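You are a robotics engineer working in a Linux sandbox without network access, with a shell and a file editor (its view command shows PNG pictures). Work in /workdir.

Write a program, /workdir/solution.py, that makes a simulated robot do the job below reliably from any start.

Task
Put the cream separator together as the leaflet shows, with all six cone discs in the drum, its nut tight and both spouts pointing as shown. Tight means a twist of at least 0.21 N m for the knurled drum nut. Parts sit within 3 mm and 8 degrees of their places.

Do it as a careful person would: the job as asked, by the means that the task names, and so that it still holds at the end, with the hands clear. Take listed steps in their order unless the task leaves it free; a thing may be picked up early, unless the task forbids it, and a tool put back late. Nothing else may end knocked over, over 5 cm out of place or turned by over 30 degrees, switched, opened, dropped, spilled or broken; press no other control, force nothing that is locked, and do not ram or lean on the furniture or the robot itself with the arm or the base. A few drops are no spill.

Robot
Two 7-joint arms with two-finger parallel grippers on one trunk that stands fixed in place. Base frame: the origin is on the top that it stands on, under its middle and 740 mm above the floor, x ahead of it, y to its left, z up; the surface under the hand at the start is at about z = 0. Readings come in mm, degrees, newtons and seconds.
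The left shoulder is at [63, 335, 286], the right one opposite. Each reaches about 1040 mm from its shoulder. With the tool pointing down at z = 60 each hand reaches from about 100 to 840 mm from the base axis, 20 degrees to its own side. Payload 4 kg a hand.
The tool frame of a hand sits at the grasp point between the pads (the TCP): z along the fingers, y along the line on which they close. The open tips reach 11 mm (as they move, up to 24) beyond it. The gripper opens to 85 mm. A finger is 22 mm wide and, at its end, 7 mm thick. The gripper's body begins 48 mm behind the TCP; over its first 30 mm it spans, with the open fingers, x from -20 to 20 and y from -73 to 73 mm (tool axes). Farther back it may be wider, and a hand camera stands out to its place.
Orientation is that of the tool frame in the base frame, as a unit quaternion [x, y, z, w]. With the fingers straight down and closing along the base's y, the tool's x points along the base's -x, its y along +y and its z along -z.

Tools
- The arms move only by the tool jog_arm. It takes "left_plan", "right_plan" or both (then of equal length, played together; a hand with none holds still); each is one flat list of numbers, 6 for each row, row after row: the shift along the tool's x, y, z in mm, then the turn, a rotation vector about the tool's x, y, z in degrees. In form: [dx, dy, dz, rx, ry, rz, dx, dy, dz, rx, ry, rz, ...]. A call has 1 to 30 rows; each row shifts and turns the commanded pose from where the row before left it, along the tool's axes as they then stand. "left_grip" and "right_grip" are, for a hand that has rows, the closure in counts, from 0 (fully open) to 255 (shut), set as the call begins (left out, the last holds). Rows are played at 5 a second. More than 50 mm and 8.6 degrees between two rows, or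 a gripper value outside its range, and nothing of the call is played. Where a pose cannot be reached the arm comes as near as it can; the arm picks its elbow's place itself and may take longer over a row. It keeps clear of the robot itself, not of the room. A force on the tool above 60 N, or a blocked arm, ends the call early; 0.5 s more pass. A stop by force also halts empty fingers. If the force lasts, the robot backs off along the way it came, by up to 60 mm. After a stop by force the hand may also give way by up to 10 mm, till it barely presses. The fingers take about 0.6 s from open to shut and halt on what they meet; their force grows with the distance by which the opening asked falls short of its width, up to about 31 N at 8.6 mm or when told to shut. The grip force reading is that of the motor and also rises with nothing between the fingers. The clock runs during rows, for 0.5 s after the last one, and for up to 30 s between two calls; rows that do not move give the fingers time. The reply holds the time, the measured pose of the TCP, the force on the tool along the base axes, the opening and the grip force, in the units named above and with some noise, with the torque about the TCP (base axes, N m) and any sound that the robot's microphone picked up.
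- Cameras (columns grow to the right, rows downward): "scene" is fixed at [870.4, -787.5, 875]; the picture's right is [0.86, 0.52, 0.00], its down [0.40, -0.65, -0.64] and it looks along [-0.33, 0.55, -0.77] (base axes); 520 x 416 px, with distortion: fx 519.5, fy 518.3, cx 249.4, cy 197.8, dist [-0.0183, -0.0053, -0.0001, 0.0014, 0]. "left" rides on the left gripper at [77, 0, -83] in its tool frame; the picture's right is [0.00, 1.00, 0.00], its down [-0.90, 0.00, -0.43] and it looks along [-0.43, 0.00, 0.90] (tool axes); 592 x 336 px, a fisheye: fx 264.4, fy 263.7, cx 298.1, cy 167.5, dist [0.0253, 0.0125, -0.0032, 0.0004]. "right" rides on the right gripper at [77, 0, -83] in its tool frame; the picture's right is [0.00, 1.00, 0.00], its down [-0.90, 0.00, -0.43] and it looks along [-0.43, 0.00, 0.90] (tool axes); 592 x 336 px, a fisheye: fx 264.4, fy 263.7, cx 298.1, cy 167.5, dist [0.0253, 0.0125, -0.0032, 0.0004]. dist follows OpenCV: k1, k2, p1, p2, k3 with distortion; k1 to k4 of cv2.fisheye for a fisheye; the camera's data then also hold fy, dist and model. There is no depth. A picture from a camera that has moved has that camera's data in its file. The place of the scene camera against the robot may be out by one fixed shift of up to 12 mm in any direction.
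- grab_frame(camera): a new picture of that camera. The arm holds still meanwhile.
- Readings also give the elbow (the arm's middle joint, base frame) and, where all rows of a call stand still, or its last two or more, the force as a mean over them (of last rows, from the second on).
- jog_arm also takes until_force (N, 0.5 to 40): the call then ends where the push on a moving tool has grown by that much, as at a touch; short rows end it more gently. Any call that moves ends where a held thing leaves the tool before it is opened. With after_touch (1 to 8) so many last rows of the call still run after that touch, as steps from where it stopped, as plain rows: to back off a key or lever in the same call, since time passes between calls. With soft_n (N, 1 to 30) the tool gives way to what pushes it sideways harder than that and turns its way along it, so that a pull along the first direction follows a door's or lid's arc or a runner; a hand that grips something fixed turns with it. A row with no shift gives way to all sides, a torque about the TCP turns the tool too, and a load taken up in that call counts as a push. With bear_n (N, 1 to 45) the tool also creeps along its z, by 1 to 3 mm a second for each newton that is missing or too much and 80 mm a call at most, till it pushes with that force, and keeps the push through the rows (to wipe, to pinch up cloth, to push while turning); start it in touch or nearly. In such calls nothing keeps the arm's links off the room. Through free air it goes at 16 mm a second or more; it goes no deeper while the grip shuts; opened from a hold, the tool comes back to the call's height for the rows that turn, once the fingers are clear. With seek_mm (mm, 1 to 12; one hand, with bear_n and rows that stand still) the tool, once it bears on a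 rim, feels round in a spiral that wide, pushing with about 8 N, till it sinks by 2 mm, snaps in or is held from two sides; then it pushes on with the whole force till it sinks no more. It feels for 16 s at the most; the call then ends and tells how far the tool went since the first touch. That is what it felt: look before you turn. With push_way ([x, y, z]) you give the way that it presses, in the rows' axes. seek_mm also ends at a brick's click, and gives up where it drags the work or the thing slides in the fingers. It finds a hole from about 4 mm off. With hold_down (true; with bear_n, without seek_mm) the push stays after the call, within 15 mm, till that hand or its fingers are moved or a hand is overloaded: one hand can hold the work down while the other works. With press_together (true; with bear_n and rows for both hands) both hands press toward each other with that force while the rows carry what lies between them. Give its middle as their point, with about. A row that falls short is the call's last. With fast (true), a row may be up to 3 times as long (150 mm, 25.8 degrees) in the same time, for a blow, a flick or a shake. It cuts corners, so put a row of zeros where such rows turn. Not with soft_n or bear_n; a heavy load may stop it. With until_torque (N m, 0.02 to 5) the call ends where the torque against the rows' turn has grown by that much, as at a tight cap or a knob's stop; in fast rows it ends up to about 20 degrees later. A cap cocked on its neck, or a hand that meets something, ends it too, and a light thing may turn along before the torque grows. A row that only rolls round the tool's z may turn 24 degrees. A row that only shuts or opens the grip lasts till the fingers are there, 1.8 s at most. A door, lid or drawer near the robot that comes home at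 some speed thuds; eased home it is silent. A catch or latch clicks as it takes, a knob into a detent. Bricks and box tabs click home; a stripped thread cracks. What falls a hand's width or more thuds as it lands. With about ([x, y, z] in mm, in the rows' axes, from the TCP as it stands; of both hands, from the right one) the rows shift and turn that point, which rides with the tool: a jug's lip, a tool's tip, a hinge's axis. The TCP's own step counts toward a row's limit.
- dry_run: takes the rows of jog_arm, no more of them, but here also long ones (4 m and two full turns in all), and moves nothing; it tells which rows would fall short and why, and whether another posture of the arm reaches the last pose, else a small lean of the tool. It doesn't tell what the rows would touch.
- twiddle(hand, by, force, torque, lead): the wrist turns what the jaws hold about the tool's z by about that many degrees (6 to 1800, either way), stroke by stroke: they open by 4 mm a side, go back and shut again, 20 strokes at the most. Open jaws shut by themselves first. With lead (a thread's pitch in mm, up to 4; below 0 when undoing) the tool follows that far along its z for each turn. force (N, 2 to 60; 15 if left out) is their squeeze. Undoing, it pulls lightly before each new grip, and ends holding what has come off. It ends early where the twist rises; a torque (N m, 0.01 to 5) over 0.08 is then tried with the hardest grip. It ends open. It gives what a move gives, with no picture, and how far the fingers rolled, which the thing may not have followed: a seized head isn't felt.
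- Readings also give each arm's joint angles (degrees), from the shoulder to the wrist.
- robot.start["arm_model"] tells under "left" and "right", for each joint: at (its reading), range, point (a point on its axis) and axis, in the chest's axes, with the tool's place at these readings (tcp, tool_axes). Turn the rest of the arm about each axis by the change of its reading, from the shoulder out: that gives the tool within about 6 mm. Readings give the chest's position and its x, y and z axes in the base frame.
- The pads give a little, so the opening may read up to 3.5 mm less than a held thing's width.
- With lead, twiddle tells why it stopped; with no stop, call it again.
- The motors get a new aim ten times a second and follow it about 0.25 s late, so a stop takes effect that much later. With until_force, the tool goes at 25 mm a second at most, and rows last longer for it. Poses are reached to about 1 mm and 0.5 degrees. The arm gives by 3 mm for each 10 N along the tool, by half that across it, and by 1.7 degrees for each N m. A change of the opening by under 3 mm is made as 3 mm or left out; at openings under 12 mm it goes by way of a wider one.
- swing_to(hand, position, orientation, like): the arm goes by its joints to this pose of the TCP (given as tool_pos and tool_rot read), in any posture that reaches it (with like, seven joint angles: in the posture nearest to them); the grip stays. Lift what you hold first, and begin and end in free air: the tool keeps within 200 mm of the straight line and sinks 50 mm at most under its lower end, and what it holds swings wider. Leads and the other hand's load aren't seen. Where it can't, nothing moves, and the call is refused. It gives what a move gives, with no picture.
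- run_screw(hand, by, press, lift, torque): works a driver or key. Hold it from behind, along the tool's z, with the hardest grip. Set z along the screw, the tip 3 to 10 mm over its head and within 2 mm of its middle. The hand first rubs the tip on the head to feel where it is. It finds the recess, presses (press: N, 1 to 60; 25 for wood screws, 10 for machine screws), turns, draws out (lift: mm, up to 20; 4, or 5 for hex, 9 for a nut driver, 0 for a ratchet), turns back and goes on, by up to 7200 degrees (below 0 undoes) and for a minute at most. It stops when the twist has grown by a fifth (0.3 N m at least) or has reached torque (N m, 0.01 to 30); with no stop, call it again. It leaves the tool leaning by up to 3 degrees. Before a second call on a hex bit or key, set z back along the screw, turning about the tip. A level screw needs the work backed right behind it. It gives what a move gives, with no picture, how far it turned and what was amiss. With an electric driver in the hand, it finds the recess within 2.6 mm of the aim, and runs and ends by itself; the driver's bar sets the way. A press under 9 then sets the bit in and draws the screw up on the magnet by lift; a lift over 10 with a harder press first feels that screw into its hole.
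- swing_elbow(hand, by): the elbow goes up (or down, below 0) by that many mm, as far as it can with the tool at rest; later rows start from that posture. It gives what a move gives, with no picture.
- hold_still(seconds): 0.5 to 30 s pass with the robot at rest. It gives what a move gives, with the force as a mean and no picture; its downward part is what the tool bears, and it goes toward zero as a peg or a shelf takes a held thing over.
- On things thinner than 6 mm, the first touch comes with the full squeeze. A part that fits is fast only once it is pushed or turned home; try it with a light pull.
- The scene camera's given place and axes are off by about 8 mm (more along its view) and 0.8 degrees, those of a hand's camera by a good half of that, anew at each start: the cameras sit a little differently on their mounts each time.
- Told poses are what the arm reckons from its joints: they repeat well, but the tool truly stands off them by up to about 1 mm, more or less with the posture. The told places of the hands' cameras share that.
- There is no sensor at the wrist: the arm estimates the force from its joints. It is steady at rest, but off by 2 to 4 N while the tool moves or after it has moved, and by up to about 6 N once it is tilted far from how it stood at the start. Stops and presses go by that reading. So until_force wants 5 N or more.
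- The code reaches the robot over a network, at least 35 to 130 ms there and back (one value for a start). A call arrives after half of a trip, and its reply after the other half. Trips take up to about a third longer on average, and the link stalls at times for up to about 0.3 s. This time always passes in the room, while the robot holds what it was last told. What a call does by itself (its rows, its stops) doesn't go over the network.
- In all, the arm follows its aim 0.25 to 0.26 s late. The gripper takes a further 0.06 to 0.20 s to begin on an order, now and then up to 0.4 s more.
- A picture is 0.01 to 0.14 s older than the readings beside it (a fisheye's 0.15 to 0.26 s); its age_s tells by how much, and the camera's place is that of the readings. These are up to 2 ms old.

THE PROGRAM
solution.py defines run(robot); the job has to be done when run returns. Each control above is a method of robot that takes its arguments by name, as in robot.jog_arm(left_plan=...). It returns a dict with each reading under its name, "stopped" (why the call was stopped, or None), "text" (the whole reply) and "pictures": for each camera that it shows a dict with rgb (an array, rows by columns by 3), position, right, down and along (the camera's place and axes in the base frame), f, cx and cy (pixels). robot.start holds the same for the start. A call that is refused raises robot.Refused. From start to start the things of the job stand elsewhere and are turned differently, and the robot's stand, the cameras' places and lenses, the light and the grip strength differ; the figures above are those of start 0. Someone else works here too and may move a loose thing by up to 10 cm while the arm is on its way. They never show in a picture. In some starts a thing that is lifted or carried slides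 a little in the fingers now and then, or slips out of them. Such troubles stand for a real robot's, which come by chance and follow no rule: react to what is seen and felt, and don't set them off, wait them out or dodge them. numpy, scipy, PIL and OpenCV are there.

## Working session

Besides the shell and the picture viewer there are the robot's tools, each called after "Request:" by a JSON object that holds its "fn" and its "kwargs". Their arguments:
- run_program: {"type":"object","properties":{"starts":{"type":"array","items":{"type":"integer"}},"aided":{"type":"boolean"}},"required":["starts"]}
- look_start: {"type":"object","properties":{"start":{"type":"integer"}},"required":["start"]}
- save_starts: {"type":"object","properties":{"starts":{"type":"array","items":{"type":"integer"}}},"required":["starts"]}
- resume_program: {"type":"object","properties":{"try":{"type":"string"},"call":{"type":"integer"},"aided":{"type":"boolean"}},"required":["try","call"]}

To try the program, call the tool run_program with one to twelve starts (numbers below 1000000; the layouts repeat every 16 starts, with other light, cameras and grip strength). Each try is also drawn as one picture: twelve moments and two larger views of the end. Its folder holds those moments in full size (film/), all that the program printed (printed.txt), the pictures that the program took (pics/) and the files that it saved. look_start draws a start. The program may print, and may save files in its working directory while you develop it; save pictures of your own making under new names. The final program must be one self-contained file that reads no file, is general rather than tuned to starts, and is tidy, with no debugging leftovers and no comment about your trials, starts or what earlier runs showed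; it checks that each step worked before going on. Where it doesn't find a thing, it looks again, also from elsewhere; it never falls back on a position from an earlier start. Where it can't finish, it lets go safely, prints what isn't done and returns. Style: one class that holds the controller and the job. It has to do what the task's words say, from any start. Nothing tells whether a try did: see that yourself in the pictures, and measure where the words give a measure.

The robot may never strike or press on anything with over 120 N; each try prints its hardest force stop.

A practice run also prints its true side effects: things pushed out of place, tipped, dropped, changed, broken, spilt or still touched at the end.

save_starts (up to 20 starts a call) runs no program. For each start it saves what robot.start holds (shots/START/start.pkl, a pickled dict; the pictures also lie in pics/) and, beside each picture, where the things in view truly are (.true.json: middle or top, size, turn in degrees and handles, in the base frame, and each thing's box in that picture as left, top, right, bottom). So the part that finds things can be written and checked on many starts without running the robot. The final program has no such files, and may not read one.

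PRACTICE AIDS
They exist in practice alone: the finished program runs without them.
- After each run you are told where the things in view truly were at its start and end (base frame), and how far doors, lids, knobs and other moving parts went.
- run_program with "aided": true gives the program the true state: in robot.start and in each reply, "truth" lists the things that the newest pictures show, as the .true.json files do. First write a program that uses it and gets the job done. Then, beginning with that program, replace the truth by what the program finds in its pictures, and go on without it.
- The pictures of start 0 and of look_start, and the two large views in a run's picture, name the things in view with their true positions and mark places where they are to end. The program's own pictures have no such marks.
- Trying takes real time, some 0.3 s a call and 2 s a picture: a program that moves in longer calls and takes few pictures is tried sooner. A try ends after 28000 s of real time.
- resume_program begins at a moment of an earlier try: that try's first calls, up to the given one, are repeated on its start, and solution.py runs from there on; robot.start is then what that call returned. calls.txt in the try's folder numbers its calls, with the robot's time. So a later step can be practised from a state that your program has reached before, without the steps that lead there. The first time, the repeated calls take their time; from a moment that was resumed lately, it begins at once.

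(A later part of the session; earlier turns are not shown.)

```bash
cd /workdir/dev; sed -n 1,520p p5_job.py
```

```text
# ---------------------------------------------------------------------------------- the job

def grip_of(width, tips, leans=(0,), wall=0, slant=0, spacing=15, to_seat=True, awkward=0, swivel=3,
            press=0, at=0):
    """A way to grip a part: the width between the fingers, and the height of their tips on it.

    leans: by how much the hand may lean. wall, slant: the radius and slope of a pinched wall.
    spacing: the angle between grasps. to_seat: whether the fingers have room at the seat.
    swivel: by how much a picture may find the part turned between the pads.
    press: by how much the tips may press on the top that the part lies on.
    at: how far along the part's x the gripped piece stands.
    """
    return SimpleNamespace(**locals())


def rescue_grip(width, height, **more):
    """A grip from any side on a fallen part, at this height on it."""
    return grip_of(width, height, **{'leans': range(-170, 181, 10), 'to_seat': False, **more})


def step_of(kind, height, entry, *grips, yaw=None, drop=0, proud=0, leeway=2.5):
    """One step of the leaflet, in which a part goes on from above.

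    height: that of its seat on the stand. entry: how far above that it meets what guides it.
    yaw: its turn against the stand, if that matters. drop: how far above its seat it is let go.
    proud: how far above its seat it stays till it is screwed down.
    leeway: how far from its seat it may seem to be afterwards.
    """
    return SimpleNamespace(
        kind=kind, seat=shift(0, 0, height) @ turn(Z * (yaw or 0)), way=-Z, entry=entry,
        grips=grips, round=yaw is None, drop=drop, proud=proud, leeway=leeway)


LEANS = (0, 8, -8, 16, -16, 24, -24)
LEAFLET = [
    changed(step_of('crank', 0, 32, grip_of(7.9, 21, (28, 22, 34)), yaw=0),
            seat=shift(50, 0, 74.4) @ turn(Y * 90), way=-X),
    step_of('drum bottom', 111.7, 12, grip_of(16, 57, LEANS)),
    step_of('sealing ring', 127.7, 68, grip_of(56, -8, spacing=30), grip_of(56, -4, awkward=8),
            grip_of(56, -0.5, awkward=16, press=2.5), drop=9.5, leeway=1.9),
    *(step_of('cone disc', 132 + 4.55 * k, 63 - 4.55 * k, grip_of(48, -3),
              grip_of(48, -1, awkward=16, press=3), drop=max(5 - 4 * k, 1.5), leeway=4)
      for k in range(6)),
    step_of('drum hood', 131.7, 63, grip_of(58.2, 10, LEANS[:5])),
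    step_of('drum nut', 181, 14, grip_of(28.2, 2, (0, 11, -11, 22, -22, 33, -33), spacing=5),
            proud=8.1),
    step_of('skim milk spout', 99.6, 95, grip_of(79.4, 62.5),
            grip_of(8.9, 54, LEANS, wall=39.2, to_seat=False), yaw=230),
    step_of('cream spout', 161.6, 33, grip_of(8.9, 29, LEANS[:5], wall=39.2),
            grip_of(79.4, 36.5, awkward=8), yaw=310),
    step_of('float chamber', 197.6, 6, grip_of(8.9, 24, LEANS, wall=39.2),
            grip_of(79.4, 36.5, awkward=8)),
    step_of('float', 209.3, 31, grip_of(11.4, 15, LEANS)),
    step_of('milk tank', 233.6, 6, grip_of(5.5, 60, LEANS[:5], wall=69.4, slant=6.3)),
    step_of('tap', 245.3, 18, grip_of(21.6, 77, LEANS, swivel=0.1), leeway=1.3),
]
BY_THE_SHAFT = grip_of(8.6, 66, at=68)
BY_THE_SKIRT = rescue_grip(5, 3.5, wall=41.6)
BY_THE_LIP = rescue_grip(8.9, 35, wall=39.2)
BY_BOTH_ENDS = rescue_grip(41.6, 20.8, wall=31, slant=90)
RESCUE_GRIPS = {
    'crank': [rescue_grip(21.4, 54, at=54)],
    'drum bottom': [rescue_grip(58, 12), rescue_grip(16, 44)],
    'cone disc': [rescue_grip(48, 0.9)],
    'drum hood': [rescue_grip(58.2, 14)],
    'drum nut': [rescue_grip(28.2, 8, leans=range(-50, 51, 5), to_seat=True),
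                 rescue_grip(28.2, 6, leans=range(-90, 91, 10))],
    'skim milk spout': [rescue_grip(67.6, 33.8, wall=31, slant=90), rescue_grip(8.9, 61, wall=39.2),
                        rescue_grip(5, 7, wall=41.6)],
    'cream spout': [BY_BOTH_ENDS, BY_THE_LIP, BY_THE_SKIRT],
    'float chamber': [BY_BOTH_ENDS, BY_THE_LIP, BY_THE_SKIRT],
    'float': [rescue_grip(44, 6.5), rescue_grip(11.4, 21)],
    'milk tank': [rescue_grip(5.5, 75, wall=71.1, slant=6.3), BY_THE_SKIRT],
    'tap': [rescue_grip(21.6, 84, leans=range(-55, 56, 5), to_seat=True),
            *(rescue_grip(9.4, height) for height in (52, 36, 26, 16)), rescue_grip(21.6, 84)],
}
LOOSE_PARTS = ('skim milk spout', 'cream spout', 'milk tank', 'float chamber', 'crank', 'float',
               'drum hood', 'drum bottom', 'drum nut')
STACKED = ('skim milk spout', 'cream spout', 'float chamber', 'milk tank')
TOURS = [[*(('left', 610, y, 0) for y in (80, 250, 420)),
          *(('right', 610, y, 0) for y in (-600, -430, -260, -90))],
         [('right', 500, -200, -90), ('right', 500, -330, 90), ('right', 500, -520, 90),
          ('left', 500, 150, 90), ('left', 500, 330, -90)]]
NO_WAY = -100  # the merit of a grip with which a part cannot be put on
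DRUM_RADIUS = 29
NUT_PITCH, NUT_STROKE, NUT_TORQUE = 1.5, 260, 0.3
DRAG = 60  # how far a part is drawn out of a corner
OVER_THE_STAND = 120  # how far above its seat the crank clears the whole stand
ROOF = 90  # the height above which parts stick out of the machine
TAP_ROCKS = 4  # seconds for which the tap may rock in its socket
STEEPEST = 50  # the hand's greatest lean over the table
MEETING = np.array([420, 0, 450])  # where one hand passes a part to the other
SECOND_AIMS = np.array([(0, 0), (0, 0), (1.3, 0), (-1.3, 0), (0, 1.1), (0, -1.1), (2.7, 0),
                        (-2.7, 0), (1.8, 1.5), (-1.8, -1.5), (1.8, -1.5), (-1.8, 1.5), (4.1, 0),
                        (-4.1, 0)])


def crank_grasp(lean):
    """The tool's pose in the crank's frame for a pinch of its arm, close to the hub."""
    lying = shift(0, 0, 20.9) @ turn(Z * 180) @ turn(X * 90)
    corner = shift(-23.5, 0, -5) @ pointing_down(0) @ turn(-Y * lean)
    return lying @ corner @ shift(-11, 0, -tip_reach(7.9))


def shaft_grasp(hand, stand):
    """The tool's pose in the stand's frame for a pinch of its shaft."""
    grip, yaw = BY_THE_SHAFT, wrap(outward(hand, stand[:3, 3]) - bearing(stand[:3, 0]))
    tool = shift(grip.at, 0, grip.tips + tip_reach(grip.width))
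    return tool @ pointing_down(180 * (abs(yaw) > 90))


def sides_of(grip):
    return (-1, 1) if grip.wall else (0,)


def pinch_of(grip, side, height):
    """The pose, in a part's frame, of fingertips that point down on it at this height."""
    return shift(0, side * grip.wall, height) @ turn(-X * side * grip.slant) @ pointing_down(0)


def grasps(step):
    """The ways to hold a part that stands: each a grip, the tool's pose and the direction from
    which the hand comes, both in the part's frame, and how awkward it is."""
    for grip in step.grips:
        behind = shift(0, 0, -tip_reach(grip.width))
        for lean in grip.leans:
            if step.kind == 'crank':
                yield grip, crank_grasp(lean), Y, abs(lean - grip.leans[0])
                continue
            aside = np.sign(lean) * min(abs(lean) / 3, 4)
            tips = grip.tips + (11 - abs(aside)) * np.sin(np.radians(abs(lean)))
            for side, spin in itertools.product(sides_of(grip), range(-165, 195, grip.spacing)):
                pipe_hidden, pipe_in_the_way = abs(spin) > 105, side and abs(spin + 90 * side) < 40
                if step.round or not (pipe_hidden or pipe_in_the_way):
                    pinch = turn(Z * spin) @ pinch_of(grip, side, tips) @ turn(Y * lean)
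                    yield grip, pinch @ shift(aside, 0, 0) @ behind, Z, abs(lean) + grip.awkward


def rescue_grasps(kind, pose):
    """The ways to take a fallen part from above, just to get it off the table."""
    skin = skin_of(SHAPES[kind])[::3]
    for rank, grip in enumerate(RESCUE_GRIPS.get(kind, ())):
        spins = [shift(grip.at, 0, 0) @ turn(Z * spin) for spin in range(0, 360, 15)]
        for side, lean in itertools.product(sides_of(grip), grip.leans):
            pinch = pinch_of(grip, side, grip.tips) @ turn(Y * lean)
            for spin, aside, depth in itertools.product(spins, (-5, 0, 5), (3, 7)):
                grasp = spin @ pinch @ shift(aside, 0, depth - tip_reach(grip.width))
                _, closing, along = (pose @ grasp)[2, :3]
                if along < -0.64 and abs(closing) < 0.3:
                    points = apply(inverse(grasp), skin)
                    if not any(fouls(opened(grip, play), points) for play in (3, 9, 18)):
                        askew = lean_of(pose @ grasp) / 3 + 10 * abs(closing) + abs(aside)
                        yield grip, grasp, -grasp[:3, 2], 30 + 6 * rank + askew - depth


def stood_back(hand, tool):
    """A tool pose, drawn back from a meeting of the hands and toward the hand's own side."""
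    return shift(0, SIDE[hand] * 80, 0) @ tool @ shift(0, 0, -80)


def meeting_poses(kind, tools):
    """Poses of a part at which both hands, at these tool poses on it, come from their own sides."""
    across = tools['right'][:3, 2] - tools['left'][:3, 2]
    centred = turn(swing(unit(across), Y)) @ shift(-(tools['right'] + tools['left'])[:3, 3] / 2)
    weight_at = middle_of(kind, np.eye(4))
    for roll, pitch in itertools.product((0, 20, -20), range(0, 360, 15)):
        pose = shift(MEETING) @ turn(X * roll) @ turn(Y * pitch) @ centred
        hands = [(hand, pose @ tool) for hand, tool in tools.items()]
        if all(tool[2, 2] < 0.1 for _, tool in hands):
            ease = min(min(slack(hand, tool), slack(hand, stood_back(hand, tool)),
                           (115 - twist(hand, tool)) / 2, 20) for hand, tool in hands)
            lever = sum(abs(np.cross(apply(pose, weight_at) - tool[:3, 3], Z) @ tool[:3, 1])
                        for _, tool in hands)
            if ease > 0:
                yield pose, ease - lever / 8 - abs(roll) / 10


def ways_to_leave(load):
    """Attitudes in which a held part can be left on the table, and whether it is meant to lie so.

    Where the hand can't lean far enough for that, the part is left to topple.
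    """
    if load.kind == 'tap':
        lying = [turn(X * 85) @ turn(Z * spin) for spin in range(0, 360, 10)]
        yield resting('tap', min(lying, key=lambda pose: lean_of(pose @ inverse(load.held)))), False
    meant = turn(X * 90 * (load.kind == 'crank'))
    lean = swing(-Z, (meant @ inverse(load.held))[:3, 2])
    for limit in (45, 0):
        excess = max(norm(lean) - limit, 0)
        yield resting(load.kind, turn(-unit(lean) * excess) @ meant), not excess


def misfit(step, pose):
    """How far a part, in the stand's frame, is from its seat in mm; 1.6 degrees count as one."""
    skin, off = skin_of(SHAPES[step.kind]), inverse(step.seat) @ pose
    middle = (skin.min(0) + skin.max(0)) / 2
    angle = tilt_of(off) if step.round else norm(rotation_vector(off))
    return max(norm(apply(off, middle) - middle), angle / 1.6)


class Assembler:
    """Drives both arms and puts the separator together."""

    def __init__(self, robot):
        self.robot, self.state = robot, robot.start
        self.mount = dict.fromkeys(HANDS, MOUNT)
        self.offset = dict.fromkeys(HANDS, np.zeros(3))
        self.hand = 'left'
        self.stand = None
        self.axis = np.zeros(3)
        self.things = []
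        self.fitted = []
        self.load = None
        self.released = None
        self.lost = None
        self.tried = []

    # ------------------------------------------------------------------ what is known

    def tool(self, hand=None):
        hand = hand or self.hand
        pose = shift(self.state[f'{hand}_tool_pos'] + self.offset[hand])
        pose[:3, :3] = Rotation.from_quat(self.state[f'{hand}_tool_rot']).as_matrix()
        return pose

    def opening(self):
        return self.state[f'{self.hand}_opening']

    def sag(self):
        """How far the elbow is below its highest place."""
        return elbow_for(self.hand, self.tool())[0][2] - self.state[f'{self.hand}_elbow'][2]

    def holds(self, grip):
        return max(grip.width - 5, 1.2) < self.opening() < grip.width + (4.5 if grip.wall else 2.5)

    def carries(self):
        return self.holds(self.load.grip) and not self.load.gone

    def check_load(self):
        if not self.carries():
            raise RuntimeError(f'the {self.load.kind} left the fingers')

    def known(self, kind):
        return next((thing for thing in self.things if thing.kind == kind), None)

    def remember(self, kind, pose):
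        self.things.append(SimpleNamespace(kind=kind, pose=pose, fallen=False))

    def forget(self, thing):
        self.things = [other for other in self.things if other is not thing]

    def lose(self, pose, release=None):
        """Notes about where the current part was lost, and how it would be held on its seat."""
        self.lost, self.released = SimpleNamespace(place=pose[:3, 3], release=release), None

    def machine(self):
        """The stand and the parts that are on it, as bodies."""
        if self.stand is None:
            return []
        return [(SHAPES['stand'], self.stand),
                *((SHAPES[part.kind], self.stand @ part.seat) for part in self.fitted)]

    def bodies(self, but=None, without=()):
        return self.machine() + [(SHAPES[thing.kind], thing.pose) for thing in self.things
                                 if thing is not but and thing.kind not in without]

    def drift(self):
        """How far the machine seems to be from where the bare stand was last seen.

        Seen from above it is mostly the top of a stack, and each joint in that has play.
        """
        return (self.stand[:3, 3] - self.axis) * (1, 1, 0)

    def current_step(self):
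        return LEAFLET[min(len(self.fitted), len(LEAFLET) - 1)]

    def obstacles(self, margin):
        """The height map to keep above; a part that was let go or lost may be on its seat."""
        step, bodies = self.current_step(), self.bodies()
        if self.released or self.lost:
            bodies.append((SHAPES[step.kind], raised(self.stand @ step.seat, step.proud + 6)))
        return height_map(bodies, margin)

    def tops(self):
        """The flat bodies that a part can stand on."""
        boards = [(SHAPES[thing.kind], thing.pose) for thing in self.things if thing.kind in BOARDS]
        return boards + [(shape[:1], pose) for shape, pose in self.machine()[:1]]

    def ground(self):
        return cv2.morphologyEx(height_map(self.tops(), 0), cv2.MORPH_CLOSE, np.ones((3, 3)))

    def heap(self):
        """The height map of all that a fallen part can lie on."""
        return height_map(self.bodies(without=['leaflet']), 0)

    # ------------------------------------------------------------------ moving

    def play(self, rows, opening=None, **options):
        """Plays the rows; tells whether they ran to their end."""
        if opening is not None:
            counts = round((WIDEST - opening) / MM_PER_COUNT)
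            options[f'{self.hand}_grip'] = int(np.clip(counts, 0, 255))
        for first in range(0, len(rows), 30):
            options[f'{self.hand}_plan'] = np.ravel(rows[first:first + 30]).tolist()
            self.state = self.robot.jog_arm(**options)
            if self.load and 'left the tool' in (self.state['stopped'] or ''):
                self.load.gone = True
            if self.state['stopped'] or any(words in self.state['text'] for words in FELL_SHORT):
                return False
        return True

    def move(self, *goals, step=45, rest=0, **options):
        poses = [self.tool()]
        for goal in goals:
            poses += straight_way(self.hand, poses[-1], goal, step)
        return self.play(rows_along(poses) + [np.zeros(6)] * rest, **options)

    def settle(self, goal):
        for _ in range(2):
            change = inverse(self.tool()) @ goal
            if norm(change[:3, 3]) < 0.7 and norm(rotation_vector(change)) < 0.6:
                break
            self.move(goal, step=20, rest=1)

    def push(self, goal, way, force):
        """Goes toward the goal till something resists; tells how far it stays short."""
        self.move(goal, step=5, until_force=force)
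        return (goal - self.tool())[:3, 3] @ way

    def bear_down(self, force, rows, **options):
        down = -Z @ self.tool()[:3, :3]
        return self.play(rows, bear_n=force, push_way=down.tolist(), **options)

    def set_fingers(self, opening):
        self.play([np.zeros(6)], opening)

    def travel(self, goal, opening=None):
        """Takes the tool and its load to the goal, over everything on the way."""
        points = hand_points(self.opening())
        if opening is not None:
            points = np.vstack([points, hand_points(opening)])
        if self.load:
            skin = skin_of(SHAPES[self.load.kind])[::5]
            points = np.vstack([points, apply(self.load.held, skin)])
        hand, start, heights = self.hand, self.tool(), self.obstacles(16)
        way = way_over(hand, start, goal, heights, points)
        for stop in [] if is_passable(hand, way) else [upright(start), PARKED[hand]]:
            round_about = way_over(hand, start, stop, heights, points)
            round_about += way_over(hand, stop, goal, heights, points)
            way = round_about if is_passable(hand, round_about) else way
        if not self.move(*way, step=49, rest=1, opening=opening):
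            if self.load and self.load.gone:
                raise RuntimeError(f'the {self.load.kind} left the fingers')
            raise RuntimeError(f'the {hand} arm was stopped on its way')
        if self.sag() > 35:
            self.state = self.robot.swing_elbow(hand=hand, by=self.sag())

    def is_parked(self):
        return SIDE[self.hand] * self.tool()[1, 3] > 400 and self.tool()[2, 3] > 280

    def is_tangled(self):
        """Whether the arm has left the posture that all plans assume: elbow up, wrist bent down."""
        joints = np.array(self.state[f'{self.hand}_joint angles'])
        return self.sag() > 35 or joints[5] < 0 or np.abs(joints).max() > 172

    def park(self):
        try:
            if self.load and lean_of(self.tool()) > STEEPEST + 5:
                self.travel(upright(self.tool()))
            if not self.is_parked():
                self.travel(PARKED[self.hand])
        except RuntimeError:
            if 'out of reach' not in self.state['text']:
                raise
            # A swing strays far from the straight line, so it has to begin high up.
            top = max(self.obstacles(0).max() + 80, self.tool()[2, 3])
            self.move(raised(self.tool(), top - self.tool()[2, 3]))
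            self.unfold()

    def unfold(self):
        """Swings the arm to its parking place and posture, unless that would tip a load over."""
        hand, pose = self.hand, PARKED[self.hand]
        try:
            self.state = self.robot.swing_to(
                hand=hand, like=PARKED_JOINTS[hand],
                position=(pose[:3, 3] - self.offset[hand]).tolist(),
                orientation=Rotation.from_matrix(pose[:3, :3]).as_quat().tolist())
        except self.robot.Refused:
            if not self.load:
                raise

    def use(self, hand):
        """Makes this the working hand, in a good posture and with the other one out of its way."""
        if hand != self.hand:
            self.park()
            self.hand = hand
        if self.is_tangled():
            self.park()
            self.unfold()

    def handiest(self, tools):
        """The hand that comes to its tool pose most easily; in doubt, the working one."""
        return max(HANDS, key=lambda hand: min(slack(hand, tools[hand]), 5) + (hand == self.hand))

    @contextlib.contextmanager
    def other_hand(self):
        """Lets the idle hand work for a while; the load stays where it is."""
        hand, load = self.hand, self.load
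        self.hand, self.load = OTHER[hand], None
        try:
            yield
        finally:
            self.hand, self.load = hand, load

    # ------------------------------------------------------------------ seeing

    def look(self):
        picture = self.robot.grab_frame(camera=self.hand)['pictures'][self.hand]
        tool = told_pose(picture) @ inverse(MOUNT)
        tool[:3, 3] = self.tool()[:3, 3]
        return placed(make_view(picture, self.hand, self.opening()), tool, self.mount[self.hand])

    def view_from(self, hand, tool):
        """A view from about this pose: higher or nearer if the things or the reach ask for it."""
        self.use(hand)
        heights, points = self.obstacles(20), hand_points(85)
        for _ in range(30):
            tool = raised(tool, max(25 - headroom(heights, tool, points), 0))
            if slack(hand, tool) > 0:
                self.travel(tool, WIDEST)
                break
            tool = within_reach(hand, tool, 12)
        return self.look()

    def tour(self, stations):
        return [self.view_from(hand, shift(x, y, 300) @ pointing_down(yaw))
                for hand, x, y, yaw in stations]

    def sightings(self, views, kind):
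        """Where the views may show a thing, with the scores, the likeliest first."""
        taken = height_map(self.bodies(without=['leaflet']), 6)
        if kind in FIXTURES:
            free = room_for(SHAPES[kind], taken > 0)
        else:
            free = cv2.morphologyEx(taken, cv2.MORPH_CLOSE, np.ones((9, 9))) <= 12
            free &= height_map([(SHAPES['leaflet'], self.known('leaflet').pose)], 14) == 0
        free[:60] = False
        ground, others, fits = self.ground(), self.bodies(without=BOARDS), []
        for guess in candidates(layers_of(views, others), SHAPES[kind], attitudes(kind), free):
            guesses = [guess] if kind in FIXTURES else other_attitudes(views, kind, guess, others)
            fits.append(best_fit(views, kind, guesses, ground, others))
            if fits[-1][1] > (FAIR if kind in FIXTURES else CLEAR):
                break
        return ranked(fits)

    def views_round(self, place, height, turns, aside=0):
        """Views of a place from this height, at several turns of the wrist."""
        over = shift(*place[:2], height)
        hand = max(HANDS, key=lambda hand: min(slack(hand, over @ pointing_down(0)), 10)
                   + SIDE[hand] * (place[1] - self.stand[1, 3]) / 100)
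        tools = [over @ pointing_down(outward(hand, place) + turned) for turned in turns]
        return [self.view_from(hand, tool @ shift(aside, 0, 0)) for tool in tools]

    def close_views(self, place):
        """Three views of a place from close by, from different sides on which little covers it."""
        heights, points, options = self.obstacles(20), hand_points(85), []
        around, bodies = place + grid((15, 15), (15, 15), (0, 1)), self.bodies(without=BOARDS)
        leans = [0 * Z, *(lean * heading(way) for lean in (16, 32) for way in range(0, 360, 30))]
        for hand, lean, turned in itertools.product(HANDS, leans, range(-120, 121, 30)):
            level = shift(place) @ turn(lean) @ pointing_down(outward(hand, place) + turned)
            for back in range(130, 300, 20):
                tool = level @ shift(0, 0, -back)
                if headroom(heights, tool, points) > 25:
                    if slack(hand, tool) > 0 and twist(hand, tool) < 150 - norm(lean):
                        eye = (tool @ MOUNT)[:3, 3]
                        merit = -60 * hidden(around, eye, bodies).mean() - norm(lean) / 3 - back / 4
                        options.append((merit, hand, tool, eye - place))
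                    break
        views = []

        def worth(option):
            merit, hand, _, side = option
            apart = [angle_between(side, view.pose[:3, 3] - place) for view in views]
            return merit + min([32, *apart]) + 6 * (hand == self.hand)

        for _ in range(3):
            for _, hand, tool, _ in sorted(options, key=worth, reverse=True):
                if can_get_to(hand, tool, heights):
                    views.append(self.view_from(hand, tool))
                    break
        return views or self.views_round(place, 250, (-90, 0, 90))

    def spot(self, views, kind):
        """The pose of a thing if the views show it; doubtful sightings get a closer look.

        Less is asked of a fixture, as parts that are not known yet cover some of its outline.
        """
        for pose, score in self.sightings(views, kind):
            if DOUBTFUL < score < 0.55 and kind not in FIXTURES:
                closer = self.views_round(pose[:3, 3], 150, (-45, 45))
                others = self.bodies(without=BOARDS)
                guesses = [pose, *other_attitudes(closer, kind, pose, others)]
                pose, score = best_fit(closer, kind, guesses, self.ground(), others)
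            if score > (FAIR if kind in FIXTURES else SURE):
                return pose
        return None

    def search(self, views, kind):
        """Looks for a thing that stands: in the views, then in new ones from all over."""
        for views in itertools.chain([views], map(self.tour, TOURS)):
            pose = self.spot(views, kind)
            if pose is not None:
                return pose
        if kind in FIXTURES:
            raise LookupError(f'the {kind} is nowhere to be seen')
        return None

    def leads(self, views, kind, done):
```

```bash
cd /workdir; cat runs/079_start313/calls.txt | head -48 | tr '\n' ';'; ls runs/079_start313/pics | head -100 | tr '\n' ' '; cat dev/replay.py; cat dev/res.sh; cat dev/x_debug.py
```

```text
1 9.1 s swing_to;2 16.4 s swing_to;3 19.8 s jog_arm;4 20.0 s grab_frame;5 22.4 s jog_arm;6 22.5 s grab_frame;7 24.2 s jog_arm;8 24.3 s grab_frame;9 26.4 s jog_arm;10 26.5 s grab_frame;11 28.2 s jog_arm;12 28.3 s grab_frame;13 30.1 s jog_arm;14 30.3 s grab_frame;15 31.9 s jog_arm;16 32.1 s grab_frame;17 40.0 s jog_arm;18 40.2 s grab_frame;19 44.1 s jog_arm;20 44.2 s grab_frame;21 48.1 s jog_arm;22 48.2 s grab_frame;23 52.8 s jog_arm;24 53.6 s swing_to;25 55.8 s swing_to;26 59.1 s jog_arm;27 59.3 s grab_frame;28 61.7 s jog_arm;29 61.9 s grab_frame;30 63.5 s jog_arm;31 63.6 s grab_frame;32 65.5 s jog_arm;33 65.7 s grab_frame;34 67.4 s jog_arm;35 67.5 s grab_frame;36 69.2 s jog_arm;37 69.4 s grab_frame;38 71.0 s jog_arm;39 71.2 s grab_frame;40 78.9 s jog_arm;41 79.1 s grab_frame;42 82.9 s jog_arm;43 83.0 s grab_frame;44 86.9 s jog_arm;45 87.0 s grab_frame;46 91.5 s jog_arm;47 97.5 s jog_arm;48 98.6 s swing_to;000_left.json 000_left.png 000_right.json 000_right.png 000_scene.json 000_scene.png 006_left.json 006_left.png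 009_left.json 009_left.png 011_left.json 011_left.png 013_right.json 013_right.png 016_right.json 016_right.png 018_right.json 018_right.png 020_right.json 020_right.png 023_right.json 023_right.png 025_right.json 025_right.png 028_right.json 028_right.png 035_left.json 035_left.png 037_left.json 037_left.png 039_left.json 039_left.png 042_right.json 042_right.png 044_right.json 044_right.png 046_right.json 046_right.png 049_right.json 049_right.png 052_right.json 052_right.png 054_right.json 054_right.png 057_right.json 057_right.png 065_left.json 065_left.png 067_left.json 067_left.png 070_left.json 070_left.png 072_right.json 072_right.png 074_right.json 074_right.png 076_right.json 076_right.png 079_right.json 079_right.png 082_right.json 082_right.png 084_right.json 084_right.png 087_right.json 087_right.png 095_left.json 095_left.png 097_left.json 097_left.png 099_left.json 099_left.png 101_right.json 101_right.png 103_right.json 103_right.png 106_right.json 106_right.png 108_right.json 108_right.png 111_right.json 111_right.png 113_right.json 113_right.png 115_right.json 115_right.png """replay.py RUN: the survey of a clean run from its saved pictures"""
import sys, glob, json, pickle, os
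from PIL import Image
exec(''.join(open('/workdir/dev/'+f).read() for f in ('p1_geom.py','p2_shapes.py','p3_vision.py','p3b_search.py','p3c_fallen.py','p4_arm.py','p5_job.py','x_debug.py')))
class Replay(Assembler):
    def __init__(s, run):
        s.files=[f for f in sorted(glob.glob(f'/workdir/runs/{run}/pics/*.png')) if not os.path.basename(f).startswith('000')]
        class R: start=pickle.load(open('/workdir/shots/4/start.pkl','rb')); Refused=KeyError
        super().__init__(R); s.state=dict(s.state)
    def unfold(s): pass
    def park(s): pass
    def use(s,h): s.hand=h
    def travel(s,*a,**k): pass
    def look(s):
        f=s.files.pop(0); assert s.hand in f,(f,s.hand); P=json.load(open(f[:-3]+'json')); P['rgb']=np.array(Image.open(f).convert('RGB'))
        tool=told_pose(P)@inverse(MOUNT); s.state[s.hand+'_tool_pos']=tool[:3,3].copy(); s.state[s.hand+'_tool_rot']=Rotation.from_matrix(tool[:3,:3]).as_quat()
        tool[:3,3]+=s.offset[s.hand]
        return placed(make_view(P,s.hand,85.3),tool,s.mount[s.hand])
if __name__=='__main__':
    b=Replay(sys.argv[1]); b.survey(); print(b.offset)
    for t in b.things:
        if t.kind in('crank','tray','cream spout'): print(t.kind,fmt(t.pose),apply(t.pose,skin_of(SHAPES[t.kind]))[:,2].min().round(2),apply(t.pose,skin_of(SHAPES[t.kind]))[:,2].max().round(2))
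    print(len(list(b.plans(LEAFLET[0],b.known('crank'),False))),'plans')
    pickle.dump({k:v for k,v in vars(b).items() if k!='robot'},open(f'/tmp/{sys.argv[1]}.pkl','wb'))
#!/bin/bash
# res.sh RUN SNAP : build a resume program
cd /workdir/dev; sed "s#SNAP#/workdir/runs/$1/snap$2.pkl#" r_res.py > /tmp/r_res.py; ./build.sh x_debug.py /tmp/r_res.py

import pickle, time as _time, traceback, sys
np.set_printoptions(suppress=True, linewidth=200, precision=2)
def fmt(p): return f'{p[:3,3].round(1)} z{(p[:3,2][:2]*57.3).round(1)} yaw {bearing(p[:3,0]):.1f}'
class Spy:
    """counts calls, logs the unusual lines of replies"""
    def __init__(s, robot, n=0): s.r, s.n, s.start, s.Refused = robot, n, robot.start, robot.Refused; s.truth = {}; s.last = robot.start
    def __getattr__(s, name):
        def call(**kw):
            try: L = getattr(s.r, name)(**kw)
            finally: s.n += 1
            s.last = L
            extra = [l for l in L['text'].split('\n') if l and not l.startswith(('left_', 'right_', 'chest', 'time', 'truth', 'hardest', 'stops so')) and 'joints allow' not in l]
            if extra and name != 'grab_frame': print(f'   ![{s.n}]', ' | '.join(extra).replace('the force on the tool changed by as much as was asked; the commanded pose now lies on the row\'s line, as far along as the tool got', 'touch')[:420])
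            return L
        return call
_best_fit = best_fit
def best_fit(views, kind, *a):
    p, sc = _best_fit(views, kind, *a); print(f'  fit {kind} {sc:.2f}', fmt(p)); return p, sc
_fit_anyhow = fit_anyhow
def fit_anyhow(views, kind, place, extent, *a):
    p, sc = _fit_anyhow(views, kind, place, extent, *a); print(f'  anyhow e{extent} {sc:.2f}', middle_of(kind, p).round(), f'tilt {tilt_of(p):.0f}', flush=True); return p, sc
class Dev(Assembler):
    tag = ''
    def look(s):
        v = super().look(); L = s.robot.last; hand = s.hand
        s.pname = f'p{s.robot.n:04d}_{hand[0]}_{s.tag}'.replace(' ', '_')
        pickle.dump(dict(pic=L['pictures'][hand], hand=hand, truth=L.get('truth'), read={k: x for k, x in s.state.items() if k not in ('pictures', 'truth')}, world=s.world()), open(s.pname + '.pkl', 'wb'))
        return v
    def world(s): return {k: x for k, x in vars(s).items() if k not in ('robot', 'state', 'view', 'fitted')} | {'count': len(s.fitted)}
    def snap(s, name):
        pickle.dump(s.world(), open(f'snap{s.robot.n}.pkl', 'wb')); print(f'== snap {s.robot.n} t={s.state["time"]} cpu={_time.process_time():.0f} {name}', flush=True)
    def restore(s, f):
        vars(s).update(pickle.load(open(f, 'rb'))); s.tried = []; s.lost = getattr(s, 'lost', None); [vars(t).setdefault('fallen', False) for t in s.things]; s.fitted = LEAFLET[:s.count]; s.robot.n = int(f.split('snap')[-1][:-4])
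    def show(s, tag=''):
        L = s.state; h = s.hand
        print(f'  {tag} {h[0]} pos', L[h + '_tool_pos'], 'open', L[h + '_opening'], L[h + '_finger_force'], 'q', [int(x) for x in L[h + '_joint angles']], 'elb', round(L[h + '_elbow'][2] - elbow_for(h, s.tool(h))[0][2]), 'n', s.robot.n)
    def tru(s, name, near=None):
        T = [t for t in s.robot.last.get('truth') or [] if name in t['name'] and (name != 'float' or t['name'] == name)]
        if near is not None: T = sorted(T, key=lambda t: np.linalg.norm(np.array(t['centre']) - near))[:1]
        return [f"T{t['centre']} y{t['yaw']} t{t['tilt']} z{t['foot_top_z']}" for t in T]
    def calibrate_hand(s, known):
        r = super().calibrate_hand(known); d = inverse(MOUNT) @ s.mount[s.hand]; print(f'  cal {s.hand} {r:.2f} offset', s.offset[s.hand], d[:3, 3], rotation_vector(d), fmt(s.stand), s.tru('stand')); return r
    def survey(s): s.tag = 'survey'; super().survey(); s.snap('survey')
    def plan(s, step, thing):
        p = super().plan(step, thing); print(*((f'  plan {p.hand} merit {p.merit:.1f} wide {p.wide:.0f} grip {p.grip.width}/{p.grip.tips} lean {lean_of(p.grasp):.0f}', fmt(thing.pose @ p.grasp)) if p else ['  NO PLAN'])); return p
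    def locate(s, thing):
        try: r = super().locate(thing); print(f'  moved {r:.1f}', end=''); return r
        finally: print('  loc', s.pname, s.tru(thing.kind, thing.pose[:3, 3]))
    def pick(s, step): super().pick(step); s.show('picked')
    def unfold(s): s.show('unfold'); super().unfold(); s.show('unfolded')
    def sight_load(s, view, sw):
        a = s.load.held; r = super().sight_load(view, sw); d = s.load.held @ inverse(a)
        print(f'  held {r:.2f} d', (s.load.held - a)[:3, 3].round(1), rotation_vector(d).round(1), 'open', s.opening(), s.pname, s.tru(s.load.kind, s.tool()[:3, 3]), (view.tool @ s.load.held)[:3, 3].round(1)); return r
    def sight_machine(s, view, others):
        b = s.stand; r = super().sight_machine(view, others); print(f'  stand {r:.2f} d', (s.stand - b)[:3, 3].round(1), 'drift', s.drift()[:2].round(1), f'yaw {bearing(s.stand[:3,0]):.1f}', s.tru('stand')); return r
    def push(s, goal, way, force):
        r = super().push(goal, way, force); print(f'  push short {r:.1f} off', (s.tool() - goal)[:3, 3].round(1), 'F', s.state[s.hand + '_force'], 'n', s.robot.n); return r
    def lift_ring(s, step):
        o = s.opening()
        try: super().lift_ring(step)
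        finally: print('  ring', o, s.opening(), s.pname, s.tru('ring'))
    def sight_seated(s, step, height=0):
        r = super().sight_seated(step, height); seat = s.stand @ step.seat
        print(f'  check {LAST[0]:.2f}', fmt(inverse(seat) @ r), f'misfit {misfit(step, inverse(s.stand) @ r):.1f}', 'abs', (r[:2, 3] - s.axis[:2]).round(1), s.pname, s.tru(step.kind, seat[:3, 3] + 8 * Z)); return r
    def meeting(s, *a):
        p = super().meeting(*a)
        if s.load: print(*((f'  meeting {p.hand} merit {p.merit:.1f} wide {p.wide:.0f} grip {p.grip.width} lean {lean_of(p.grasp):.0f} tilts {lean_of(p.pose @ inverse(a[3])):.0f} {lean_of(p.pose @ p.grasp):.0f}',) if p else ['  NO MEETING']))
        return p
    def sight_offered(s, thing, views):
        a = thing.pose; s.show('offered')
        with s.other_hand(): s.show('taker')
        r = super().sight_offered(thing, views); print(f'  offered {r:.2f} d', (thing.pose - a)[:3, 3].round(1), rotation_vector(thing.pose @ inverse(a)).round(1), s.pname, s.tru(thing.kind, a[:3, 3]), middle_of(thing.kind, thing.pose).round(1)); return r
    def hand_over(s, plan): super().hand_over(plan); s.show('handed')
    def examine(s, *a):
        p, sc = super().examine(*a); print(f'  examined {sc:.2f}', s.pname); return p, sc
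    def drag(s, thing): print('  DRAG', len(list(s.ways_to_drag(thing)))); super().drag(thing); s.show('dragged')
    def set_fingers(s, o):
        super().set_fingers(o)
        if o == 0 and s.tag != 'drum nut': print('  shut', s.opening())
    def set_down(s, step, for_good=False): print('  SET DOWN'); super().set_down(step, for_good)
    def place_for_load(s, step, for_good):
        p = super().place_for_load(step, for_good); print('  place', fmt(p), f'tilt {tilt_of(p):.0f} tool', fmt(p @ inverse(s.load.held))); return p
    def hunt(s, step, place):
        print('  HUNT', place.round()); p = super().hunt(step, place); print('  found', fmt(p), f'tilt {tilt_of(p):.0f}', s.tru(step.kind, p[:3, 3])); return p
    def fit(s, step):
        s.tag = step.kind; print('--', len(s.fitted), step.kind); super().fit(step); s.snap(step.kind)
    def recover(s, attempt):
        s.show('trouble'); print('   ', s.tru(s.tag, s.tool()[:3, 3])); s.snap('trouble'); super().recover(attempt)
LAST = [0]; _refine = refine
def refine(*a):
    r = _refine(*a); LAST[0] = r[1]; return r
def guarded(f, b):
    out = sys.stdout; sys.stdout = open('log.txt', 'w'); msg = 'finished'
    try: f()
    except Exception as e: traceback.print_exc(file=sys.stdout); msg = repr(e)[:200]; b.snap('error')
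    sys.stdout.close(); sys.stdout = out
    print(len(b.fitted), 'fitted;', msg, '; t', b.state['time'], [l.strip().split(': ')[-1][4:50] for l in open('log.txt') if l.startswith(('Trying', 'Giving'))])
```

```bash
cd /workdir/dev; sed -n 520,900p p5_job.py
```

```text
    def leads(self, views, kind, done):
        """Places, other than those that are done, where the views may show a fallen part."""
        others, supports = self.bodies(without=BOARDS), [self.ground(), self.heap()]
        covers, free = [(SHAPES['stand'][1:], self.stand), *others[1:]], np.ones(MAP_SIZE, bool)
        free[:50] = free[-20:] = False
        layer, doubtful = layers_of(views, covers, self.tops()), []

        def is_new(pose):
            return all(norm((middle_of(kind, pose) - old)[:2]) > 12 for old in done)

        guesses = candidates(layer, main_body(kind), fallen_attitudes(kind), free)
        for guess in filter(is_new, guesses):
            nearest = nearest_views(views, guess, 3)
            pose, score = fit_anyhow(nearest, kind, middle_of(kind, guess), 18, supports, others)
            if score > CLEAR and is_new(pose):
                yield middle_of(kind, pose)
            elif score > DOUBTFUL:
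                doubtful.append((pose, score))
        yield from (middle_of(kind, pose) for pose, _ in ranked(doubtful)[:3] if is_new(pose))

    def examine(self, kind, place, extent, support):
        """Fits a part, in whatever attitude, to three close views of a place."""
        views, others = self.close_views(place), self.bodies(without=BOARDS)
        pose, score = fit_anyhow(views, kind, place, extent, [support, self.heap()], others)
        level = rests(SHAPES[kind], pose, self.ground())[:2][-1]
        if gap(SHAPES[kind], pose, level) < 3:
            pose = refine(views, SHAPES[kind], level, FLAT, others, (3, 2))[0]
        score *= blackness(views, kind, pose, others)
        return pose, score - 0.6 * max(showing_through(views, SHAPES[kind], pose, others) - 0.2, 0)

    def likely_spots(self, step, place):
        """Where a lost part may be: on the machine, round the place of its loss, then all over."""
        seat, ground, done = raised(self.stand @ step.seat, step.proud), self.ground(), []
        level = apply(seat, skin_of(SHAPES[step.kind]))[:, 2].min()
        on_machine = middle_of(step.kind, seat), 36, np.full(MAP_SIZE, level)
        over_machine = norm((place - seat[:3, 3])[:2]) < 60
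        if over_machine:
            yield on_machine
        for stations in (None, *TOURS):
            views = (self.tour(stations) if stations
                     else self.views_round(place, 250, (-120, 0, 120), 50))
            for lead in self.leads(views, step.kind, done):
                done.append(lead)
                yield lead, 10, ground
            if not (stations or over_machine):
                yield np.r_[place[:2], 25], 36, ground
                yield on_machine

    def hunt(self, step, place):
        """Looks for a part that may lie anyhow, till it shows clearly or there is nowhere left."""
        pose, score = None, 0
        for spot in self.likely_spots(step, place):
            pose, score = best_of((pose, score), self.examine(step.kind, *spot))
            if score > CLEAR:
                break
        if score < SURE:
            raise LookupError(f'the {step.kind} is nowhere to be seen')
        return pose

    def retrieve(self, step):
        """Finds a lost part. One that fell onto its seat counts as let go there."""
        pose = self.hunt(step, self.lost.place)
        if self.lost.release and misfit(step, inverse(self.stand) @ pose) < step.proud + 10:
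            self.released = self.lost.release
        else:
            self.things.insert(0, SimpleNamespace(kind=step.kind, pose=pose, fallen=True))
        self.lost = None

    def calibrate_hand(self, known):
        """Views the stand at three turns of the wrist, which tells how the camera is mounted.

        It also tells how far the tool is off its readings, along the axes on which the stand's
        place is known already.
        """
        foot = self.stand[:3, 3] * (1, 1, 0)
        middle, views = outward(self.hand, foot), []
        over = shift(foot - 25 * heading(middle) + 195 * Z)
        for turned in (-120, 0, 120):
            self.travel(over @ pointing_down(middle + turned))
            views.append(self.look())
        guess = nudged(views, SHAPES['stand'], self.stand, (), grid((10, 1), (10, 1), (6, 2)))
        mount, stand = calibrate(views, guess, self.mount[self.hand])
        score = min(refine([view], SHAPES['stand'], stand, [0.01] * 6, (), [2])[1]
                    for view in views)
        if score < DOUBTFUL:
            self.park()
            raise RuntimeError('the stand is not where it was')
        offset = np.clip(foot - stand[:3, 3], -6, 6) * known
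        self.mount[self.hand], self.offset[self.hand] = mount, offset
        self.stand = shift(offset) @ stand
        return score

    def survey(self):
        """Finds the stand, calibrates both hands on it, then finds all the rest."""
        self.stand, self.things, self.lost = None, [], None
        for self.hand in HANDS:
            self.mount[self.hand], self.offset[self.hand] = MOUNT, np.zeros(3)
            self.unfold()
        views = self.tour(TOURS[0])

        def corrected():
            return [placed(view, shift(self.offset[view.hand]) @ view.tool, self.mount[view.hand])
                    for view in views]

        for hand in HANDS:
            self.mount[hand] = mount_from_pads([view for view in views if view.hand == hand])
        self.stand = self.search(corrected(), 'stand')
        for hand, known in zip(HANDS, (Z, X + Y + Z)):
            self.use(hand)
            self.calibrate_hand(known)
        views = corrected()
        for kind in FIXTURES[1:] + LOOSE_PARTS:
            pose = self.search(views, kind)
            if pose is not None:
                for name, offset in ON_RACK if kind == 'full rack' else [(kind, np.eye(4))]:
                    self.remember(name, pose @ offset)
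        for step in LEAFLET:
            if not self.known(step.kind):
                self.lose(self.stand)
                self.retrieve(step)

    def locate(self, thing):
        """Measures a part from close by; tells how far it is from where it was thought to be."""
        views, shape, others = [self.look()], SHAPES[thing.kind], self.bodies(thing, BOARDS)
        turns = np.outer(range(-12, 13, 3) if thing.kind == 'crank' else [0], Z)
        offsets = grid(*[(5 if thing.fallen else 12, 1)] * 2, (0, 1))
        guess = nudged(views, shape, thing.pose, others, offsets, turns)
        if thing.fallen:
            pose, score = rated(views, shape, guess, FLAT, others)
        else:
            pose, score = best_fit(views, thing.kind, [guess], self.ground(), others)
            if 'spout' in thing.kind and score > SURE:
                pose, score = aimed(views, thing.kind, pose, others)
        if score < (DOUBTFUL if thing.fallen else SURE):
            self.mislay(thing)
            raise RuntimeError(f'the {thing.kind} is no longer where it was')
        before, thing.pose = thing.pose, pose
        return gap(shape, before, pose)

    def mislay(self, thing):
        self.forget(thing)
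        self.lose(thing.pose)

    def sight_machine(self, view, others):
        """Measures the stand, which is loose, and tells how well it shows: 0 if it does not."""
        whole = merged((shape, inverse(self.stand) @ pose) for shape, pose in self.machine())
        on_table, yaws = raised(self.stand, -self.stand[2, 3]), np.outer(range(-9, 10, 3), Z)

        def fitted(guess, across, up, yaw, reaches=(3, 2, 2)):
            spread = (across, across, up, 0.02, 0.02, yaw)
            return refine([view], whole, guess, spread, others, reaches)

        pose, score = fitted(on_table, 1, 0.3, 0.5, (3, 2))
        if lean_of(view.tool) > STEEPEST:
            # Seen from the side, it also shows by how much the arm mistakes its own height.
            guess = nudged([view], whole, on_table, others, grid((4, 1), (4, 1), (5, 1)), toll=TOLL)
            moved, shown = fitted(guess, 1.5, 2, 0.5)
            if shown > score + 0.05:
                pose, score = moved, shown
        for extents, good in (([16], 0.42), ([110, 16], 0.33)):
            if score < good:
                guess = on_table
                for extent in extents:
                    offsets = grid(*[(extent, 1 + extent // 100)] * 2, (0, 1))
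                    guess = nudged([view], whole, guess, others, offsets, yaws)
                moved, shown = fitted(guess, 2, 0.3, 4)
                if shown > max(score, 0.4):
                    pose, score = moved, shown
        if score < DOUBTFUL:
            return 0
        self.stand = pose
        if norm(self.drift()) > 5:
            self.axis = pose[:3, 3]
        elif not any(part.kind in STACKED for part in self.fitted):
            self.axis = self.axis + 0.4 * self.drift()
        return score

    def find_machine(self):
        """Measures the stand with the hand that is empty."""
        self.park()
        with self.other_hand():
            for turned in (0, -70, 70):
                if self.sight_machine(self.view_of_stand(turned), []) > 0.4:
                    return self.park()
            self.park()
        raise RuntimeError('the stand is not where it was')

    def view_of_stand(self, turned):
        yaw = outward(self.hand, self.stand[:3, 3]) + turned
        return self.view_from(self.hand, shift(self.stand[:3, 3]) @ pointing_down(yaw))

    def sight_load(self, view, swivel):
        """Measures how the part sits between the fingers, and tells how well it shows."""
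        kind, grip, others = self.load.kind, self.load.grip, self.bodies(without=BOARDS)
        before = view.tool @ self.load.held
        if kind == 'crank' and grip.to_seat:
            pose, score = held_crank(view, before, others)
        else:
            pads = view.tool @ shift(0, 0, tip_reach(grip.width) - 5)
            pose, score = held_part(view, SHAPES[kind], before, pads, swivel, others)
        if score < 0.28:
            self.load.unseen += 1
            self.load.gone |= kind == 'sealing ring'
            raise RuntimeError(f'the {kind} does not show between the fingers')
        if 'spout' in kind:
            turned, shown = aimed([view], kind, pose, others)
            pose = turned if shown > SURE else pose
        self.load.held = inverse(view.tool) @ pose
        return score

    def sight_both(self, step):
        """Measures the load, and the stand behind it."""
        view, stood = self.look(), self.stand
        self.sight_load(view, self.load.grip.swivel)
        shown = self.sight_machine(view, [(SHAPES[step.kind], view.tool @ self.load.held)])
        if not (shown or self.load.blind):
            self.find_machine()
            self.load.blind = True
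            raise RuntimeError(f'the stand did not show past the {step.kind}')
        if norm((self.stand - stood)[:3, 3]) > 20:
            raise RuntimeError('the stand has been moved')

    def sight_offered(self, thing, views):
        """Measures a part that is held out, in views of both hands."""
        shape, (offering, taking) = SHAPES[thing.kind], views
        others = [*self.machine(), *offering.hand_bodies, *taking.hand_bodies]
        guess = nudged(views, shape, thing.pose, others, grid(*[(4.5, 1.5)] * 3))
        pose, score = refine(views, shape, guess, (3, 3, 3, 4, 4, 4), others, (4, 3, 2))
        if score < DOUBTFUL:
            raise RuntimeError(f'the {thing.kind} does not show to the other hand')
        thing.pose = pose
        return score

    def sight_seated(self, step, height=0):
        """Measures a part that was let go at its seat; in doubt, looks from elsewhere too."""
        shape, spread, views = SHAPES[step.kind], (1, 1, 2, 2, 2, 4), []
        for turned in (None, -50, 50):
            at_hand = turned is None and norm((self.tool() - self.stand)[:2, 3]) < 150
            views.append(self.look() if at_hand else self.view_of_stand(turned or 0))
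            self.sight_machine(views[-1], [(shape, raised(self.stand @ step.seat, height))])
            seat, others = raised(self.stand @ step.seat, height), self.machine()
            if step.kind == 'sealing ring':
                seat = darkest(views, seat, others)
            pose, score = refine(views, shape, seat, spread, others, (4, 3, 2), seat)
            if score < 0.48:
                offsets = grid((3, 1), (3, 1), (7, 1)) + (6 - height / 2) * Z
                tilts = grid((8, 2), (8, 2), (0, 1))
                guess = nudged(views, shape, seat, others, offsets, tilts, toll=TOLL)
                askew, shown = refine(views, shape, guess, spread, others, (3, 2, 2), guess)
                if shown - TOLL * norm((askew - seat)[:3, 3]) > score:
                    pose, score = askew, shown
            if 'spout' in step.kind and score > 0.4:
                pose, score = aimed(views, step.kind, pose, others)
            score *= blackness(views, step.kind, pose, others)
            off = misfit(step, inverse(self.stand) @ raised(pose, -height))
            if score > 0.4 and (off < step.leeway + height / 2 or len(views) > 1):
                return pose
        self.lose(self.stand, self.released)
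        raise RuntimeError(f'the {step.kind} does not show in its place')

    # ------------------------------------------------------------------ picking up

    def way_in(self, step):
        return self.stand[:3, :3] @ step.way

    def seat_for(self, step, held, yaw, before=0):
        """The tool's pose that puts a part held like this on its seat, or so far before it."""
        tool = self.stand @ step.seat @ inverse(held)
        if step.round:
            tool = turn(Z * (yaw - bearing(tool[:3, 0])), self.stand[:3, 3]) @ tool
        return shift(-self.way_in(step) * before) @ tool

    def yaw_at_stand(self, hand, step, grip, held, heights):
        """The wrist's yaw that suits a part held like this best at the stand, and its merit."""
        middle, points, options = outward(hand, self.stand[:3, 3]), hand_points(grip.width), []
        if not grip.to_seat:
            return NO_WAY, middle
        top = max(apply(pose, skin_of(shape))[:, 2].max() for shape, pose in self.machine()[-2:])
        over = max(step.entry, top - step.seat[2, 3]) + 22 if step.way[2] else step.entry + 7
        for turned in range(-135, 136, 15) if step.round else [0]:
            poses = [self.seat_for(step, held, middle + turned, before) for before in (0, over)]
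            spare = min(min(slack(hand, pose), headroom(heights, pose, points), 10)
                        for pose in poses)
            options.append((spare - abs(turned) / 60 if spare >= 0 else NO_WAY, middle + turned))
        return max(options)

    def judge(self, step, thing=None):
        """A function that tells how well a grasp of a part suits a hand at the stand."""
        heights, merits = height_map(self.bodies(thing)[len(self.machine()):], 6), {}

        def merit_at_stand(hand, grip, grasp):
            held = inverse(grasp)
            key = (hand, grip.to_seat, *(held[:, 2:] if step.round else held).round(2).ravel())
            if key not in merits:
                merits[key] = self.yaw_at_stand(hand, step, grip, held, heights)[0]
            return merits[key]

        return merit_at_stand

    def plans(self, step, thing, roofed):
        """Each hand, grasp and opening of the fingers with which a part can be picked up.

        roofed: whether the hand has to reach in under the parts that stick out of the machine.
        """
        posts = [(SHAPES[other.kind], other.pose) for other in self.things if other.kind in POSTS
                 and norm((other.pose - thing.pose)[:2, 3]) > 8]
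        around = self.bodies(thing, POSTS) + posts
        if roofed:
            machine, covered = self.machine(), height_map(around, 12)
            roof = np.vstack([apply(pose, skin_of(shape)[::4]) for shape, pose in machine])
            roof = roof[roof[:, 2] > ROOF]
            del around[2:len(machine)]
        maps = [height_map(around, margin) for margin in (2, 6, 12)]
        skin = apply(thing.pose, skin_of(SHAPES[thing.kind]))
        merit_at_stand = self.judge(step, thing)
        options = [*grasps(step), *(rescue_grasps(step.kind, thing.pose) if thing.fallen else ())]
        for hand, play, (grip, grasp, way, awkward) in itertools.product(HANDS, (18, 9), options):
            tool, up, wide = thing.pose @ grasp, thing.pose[:3, :3] @ way, opened(grip, play)
            if (up[2] < 0.2 or lean_of(tool) > STEEPEST or slack(hand, tool) < 0
                    or lean_of(tool) > 35 and twist(hand, tool) > 110):
                continue
            points = np.vstack([hand_points(wide), hand_points(grip.width)])
            depth = (skin @ up).max() - (apply(tool, points) @ up).min()
            above = shift(up * max(depth + 22, 32)) @ tool
            lift = 32 * (up if thing.fallen and grip in step.grips else Z)
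            if roofed:
                above = from_under(roof, covered, tool, wide, skin[::5])
                if above is None:
                    continue
                lift = (above - tool)[:3, 3]
            ease = min(min(slack(hand, pose), arm_room(maps[0], hand, pose) / 2)
                       for pose in (tool, above))
            room = sum(headroom(heights, tool, points) + grip.press > 0.5
                       and headroom(heights, above, points) > 0.5 for heights in maps)
            if ease < 0 or not room:
                continue
            yaw, at_stand = bearing(tool[:3, 0]), merit_at_stand(hand, grip, grasp)
            repeats = sum(old.hand == hand and abs(wrap(old.yaw - yaw)) < 25 for old in self.tried)
            merit = (at_stand + min(ease, 10) + 8 * room + play / 2 - 0.7 * awkward - 3 * repeats
                     - abs(wrap(yaw - outward(hand, tool[:3, 3]))) / 40 + 0.5 * (hand == self.hand))
            yield SimpleNamespace(merit=merit, hand=hand, grip=grip, grasp=grasp, wide=wide,
                                  yaw=yaw, direct=at_stand > NO_WAY, back=inverse(tool) @ above,
                                  lift=lift)

    def plan(self, step, thing):
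        """The best of the plans; for a fallen part, one that lets the other hand take over."""
        plans = list(self.plans(step, thing, roofed=False))
        if thing.fallen and not plans:
            plans = list(self.plans(step, thing, roofed=True))
        plans.sort(key=lambda plan: -plan.merit)
        heights, sorts = height_map(self.bodies(), 16), {}
        for plan in plans:
            sort = (plan.hand, plan.grip.width, plan.grip.tips, *(4 * plan.grasp[2, :3]).round())
            above = thing.pose @ plan.grasp @ plan.back
            if sort not in sorts and can_get_to(plan.hand, above, heights):
                sorts[sort] = plan
                if (plan.direct or plan.grip in step.grips
                        or self.meeting(step, plan.hand, plan.grip, inverse(plan.grasp))):
                    return plan
        return next(iter(sorts.values() or ([] if thing.fallen else plans)), None)

    def meeting(self, step, giver, held_by, held):
        """A plan for the other hand to take a part that is held so, with the part's pose for it."""
        hand, skin, plans = OTHER[giver], skin_of(SHAPES[step.kind])[::3], []
        merit_at_stand, heights = self.judge(step), height_map(self.bodies(), 30)
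        for play, (grip, grasp, _, awkward) in itertools.product((18, 9), grasps(step)):
            wide = opened(grip, play)
            if wide > grip.width + 8 and angle_between((held @ grasp)[:3, 2], Z) > 70:
                merit = merit_at_stand(hand, grip, grasp) + play - 0.7 * awkward
                plans.append(SimpleNamespace(merit=merit, hand=hand, grip=grip, grasp=grasp,
                                             wide=wide, back=shift(0, 0, -60)))
        found = []
        for plan in sorted(plans, key=lambda plan: -plan.merit):
            if len(found) > 8 or found and plan.merit < found[0].merit - 30:
                break
            if not (fouls(plan.wide, apply(inverse(plan.grasp), skin))
                    or hands_clash(held @ plan.grasp, held_by.width, (plan.wide, plan.grip.width))):
                tools = {giver: inverse(held), hand: plan.grasp}
                poses = [(pose, ease) for pose, ease in meeting_poses(step.kind, tools)
                         if all(headroom(heights, pose @ tool, hand_points(85)) > 30
                                for tool in tools.values())]
```

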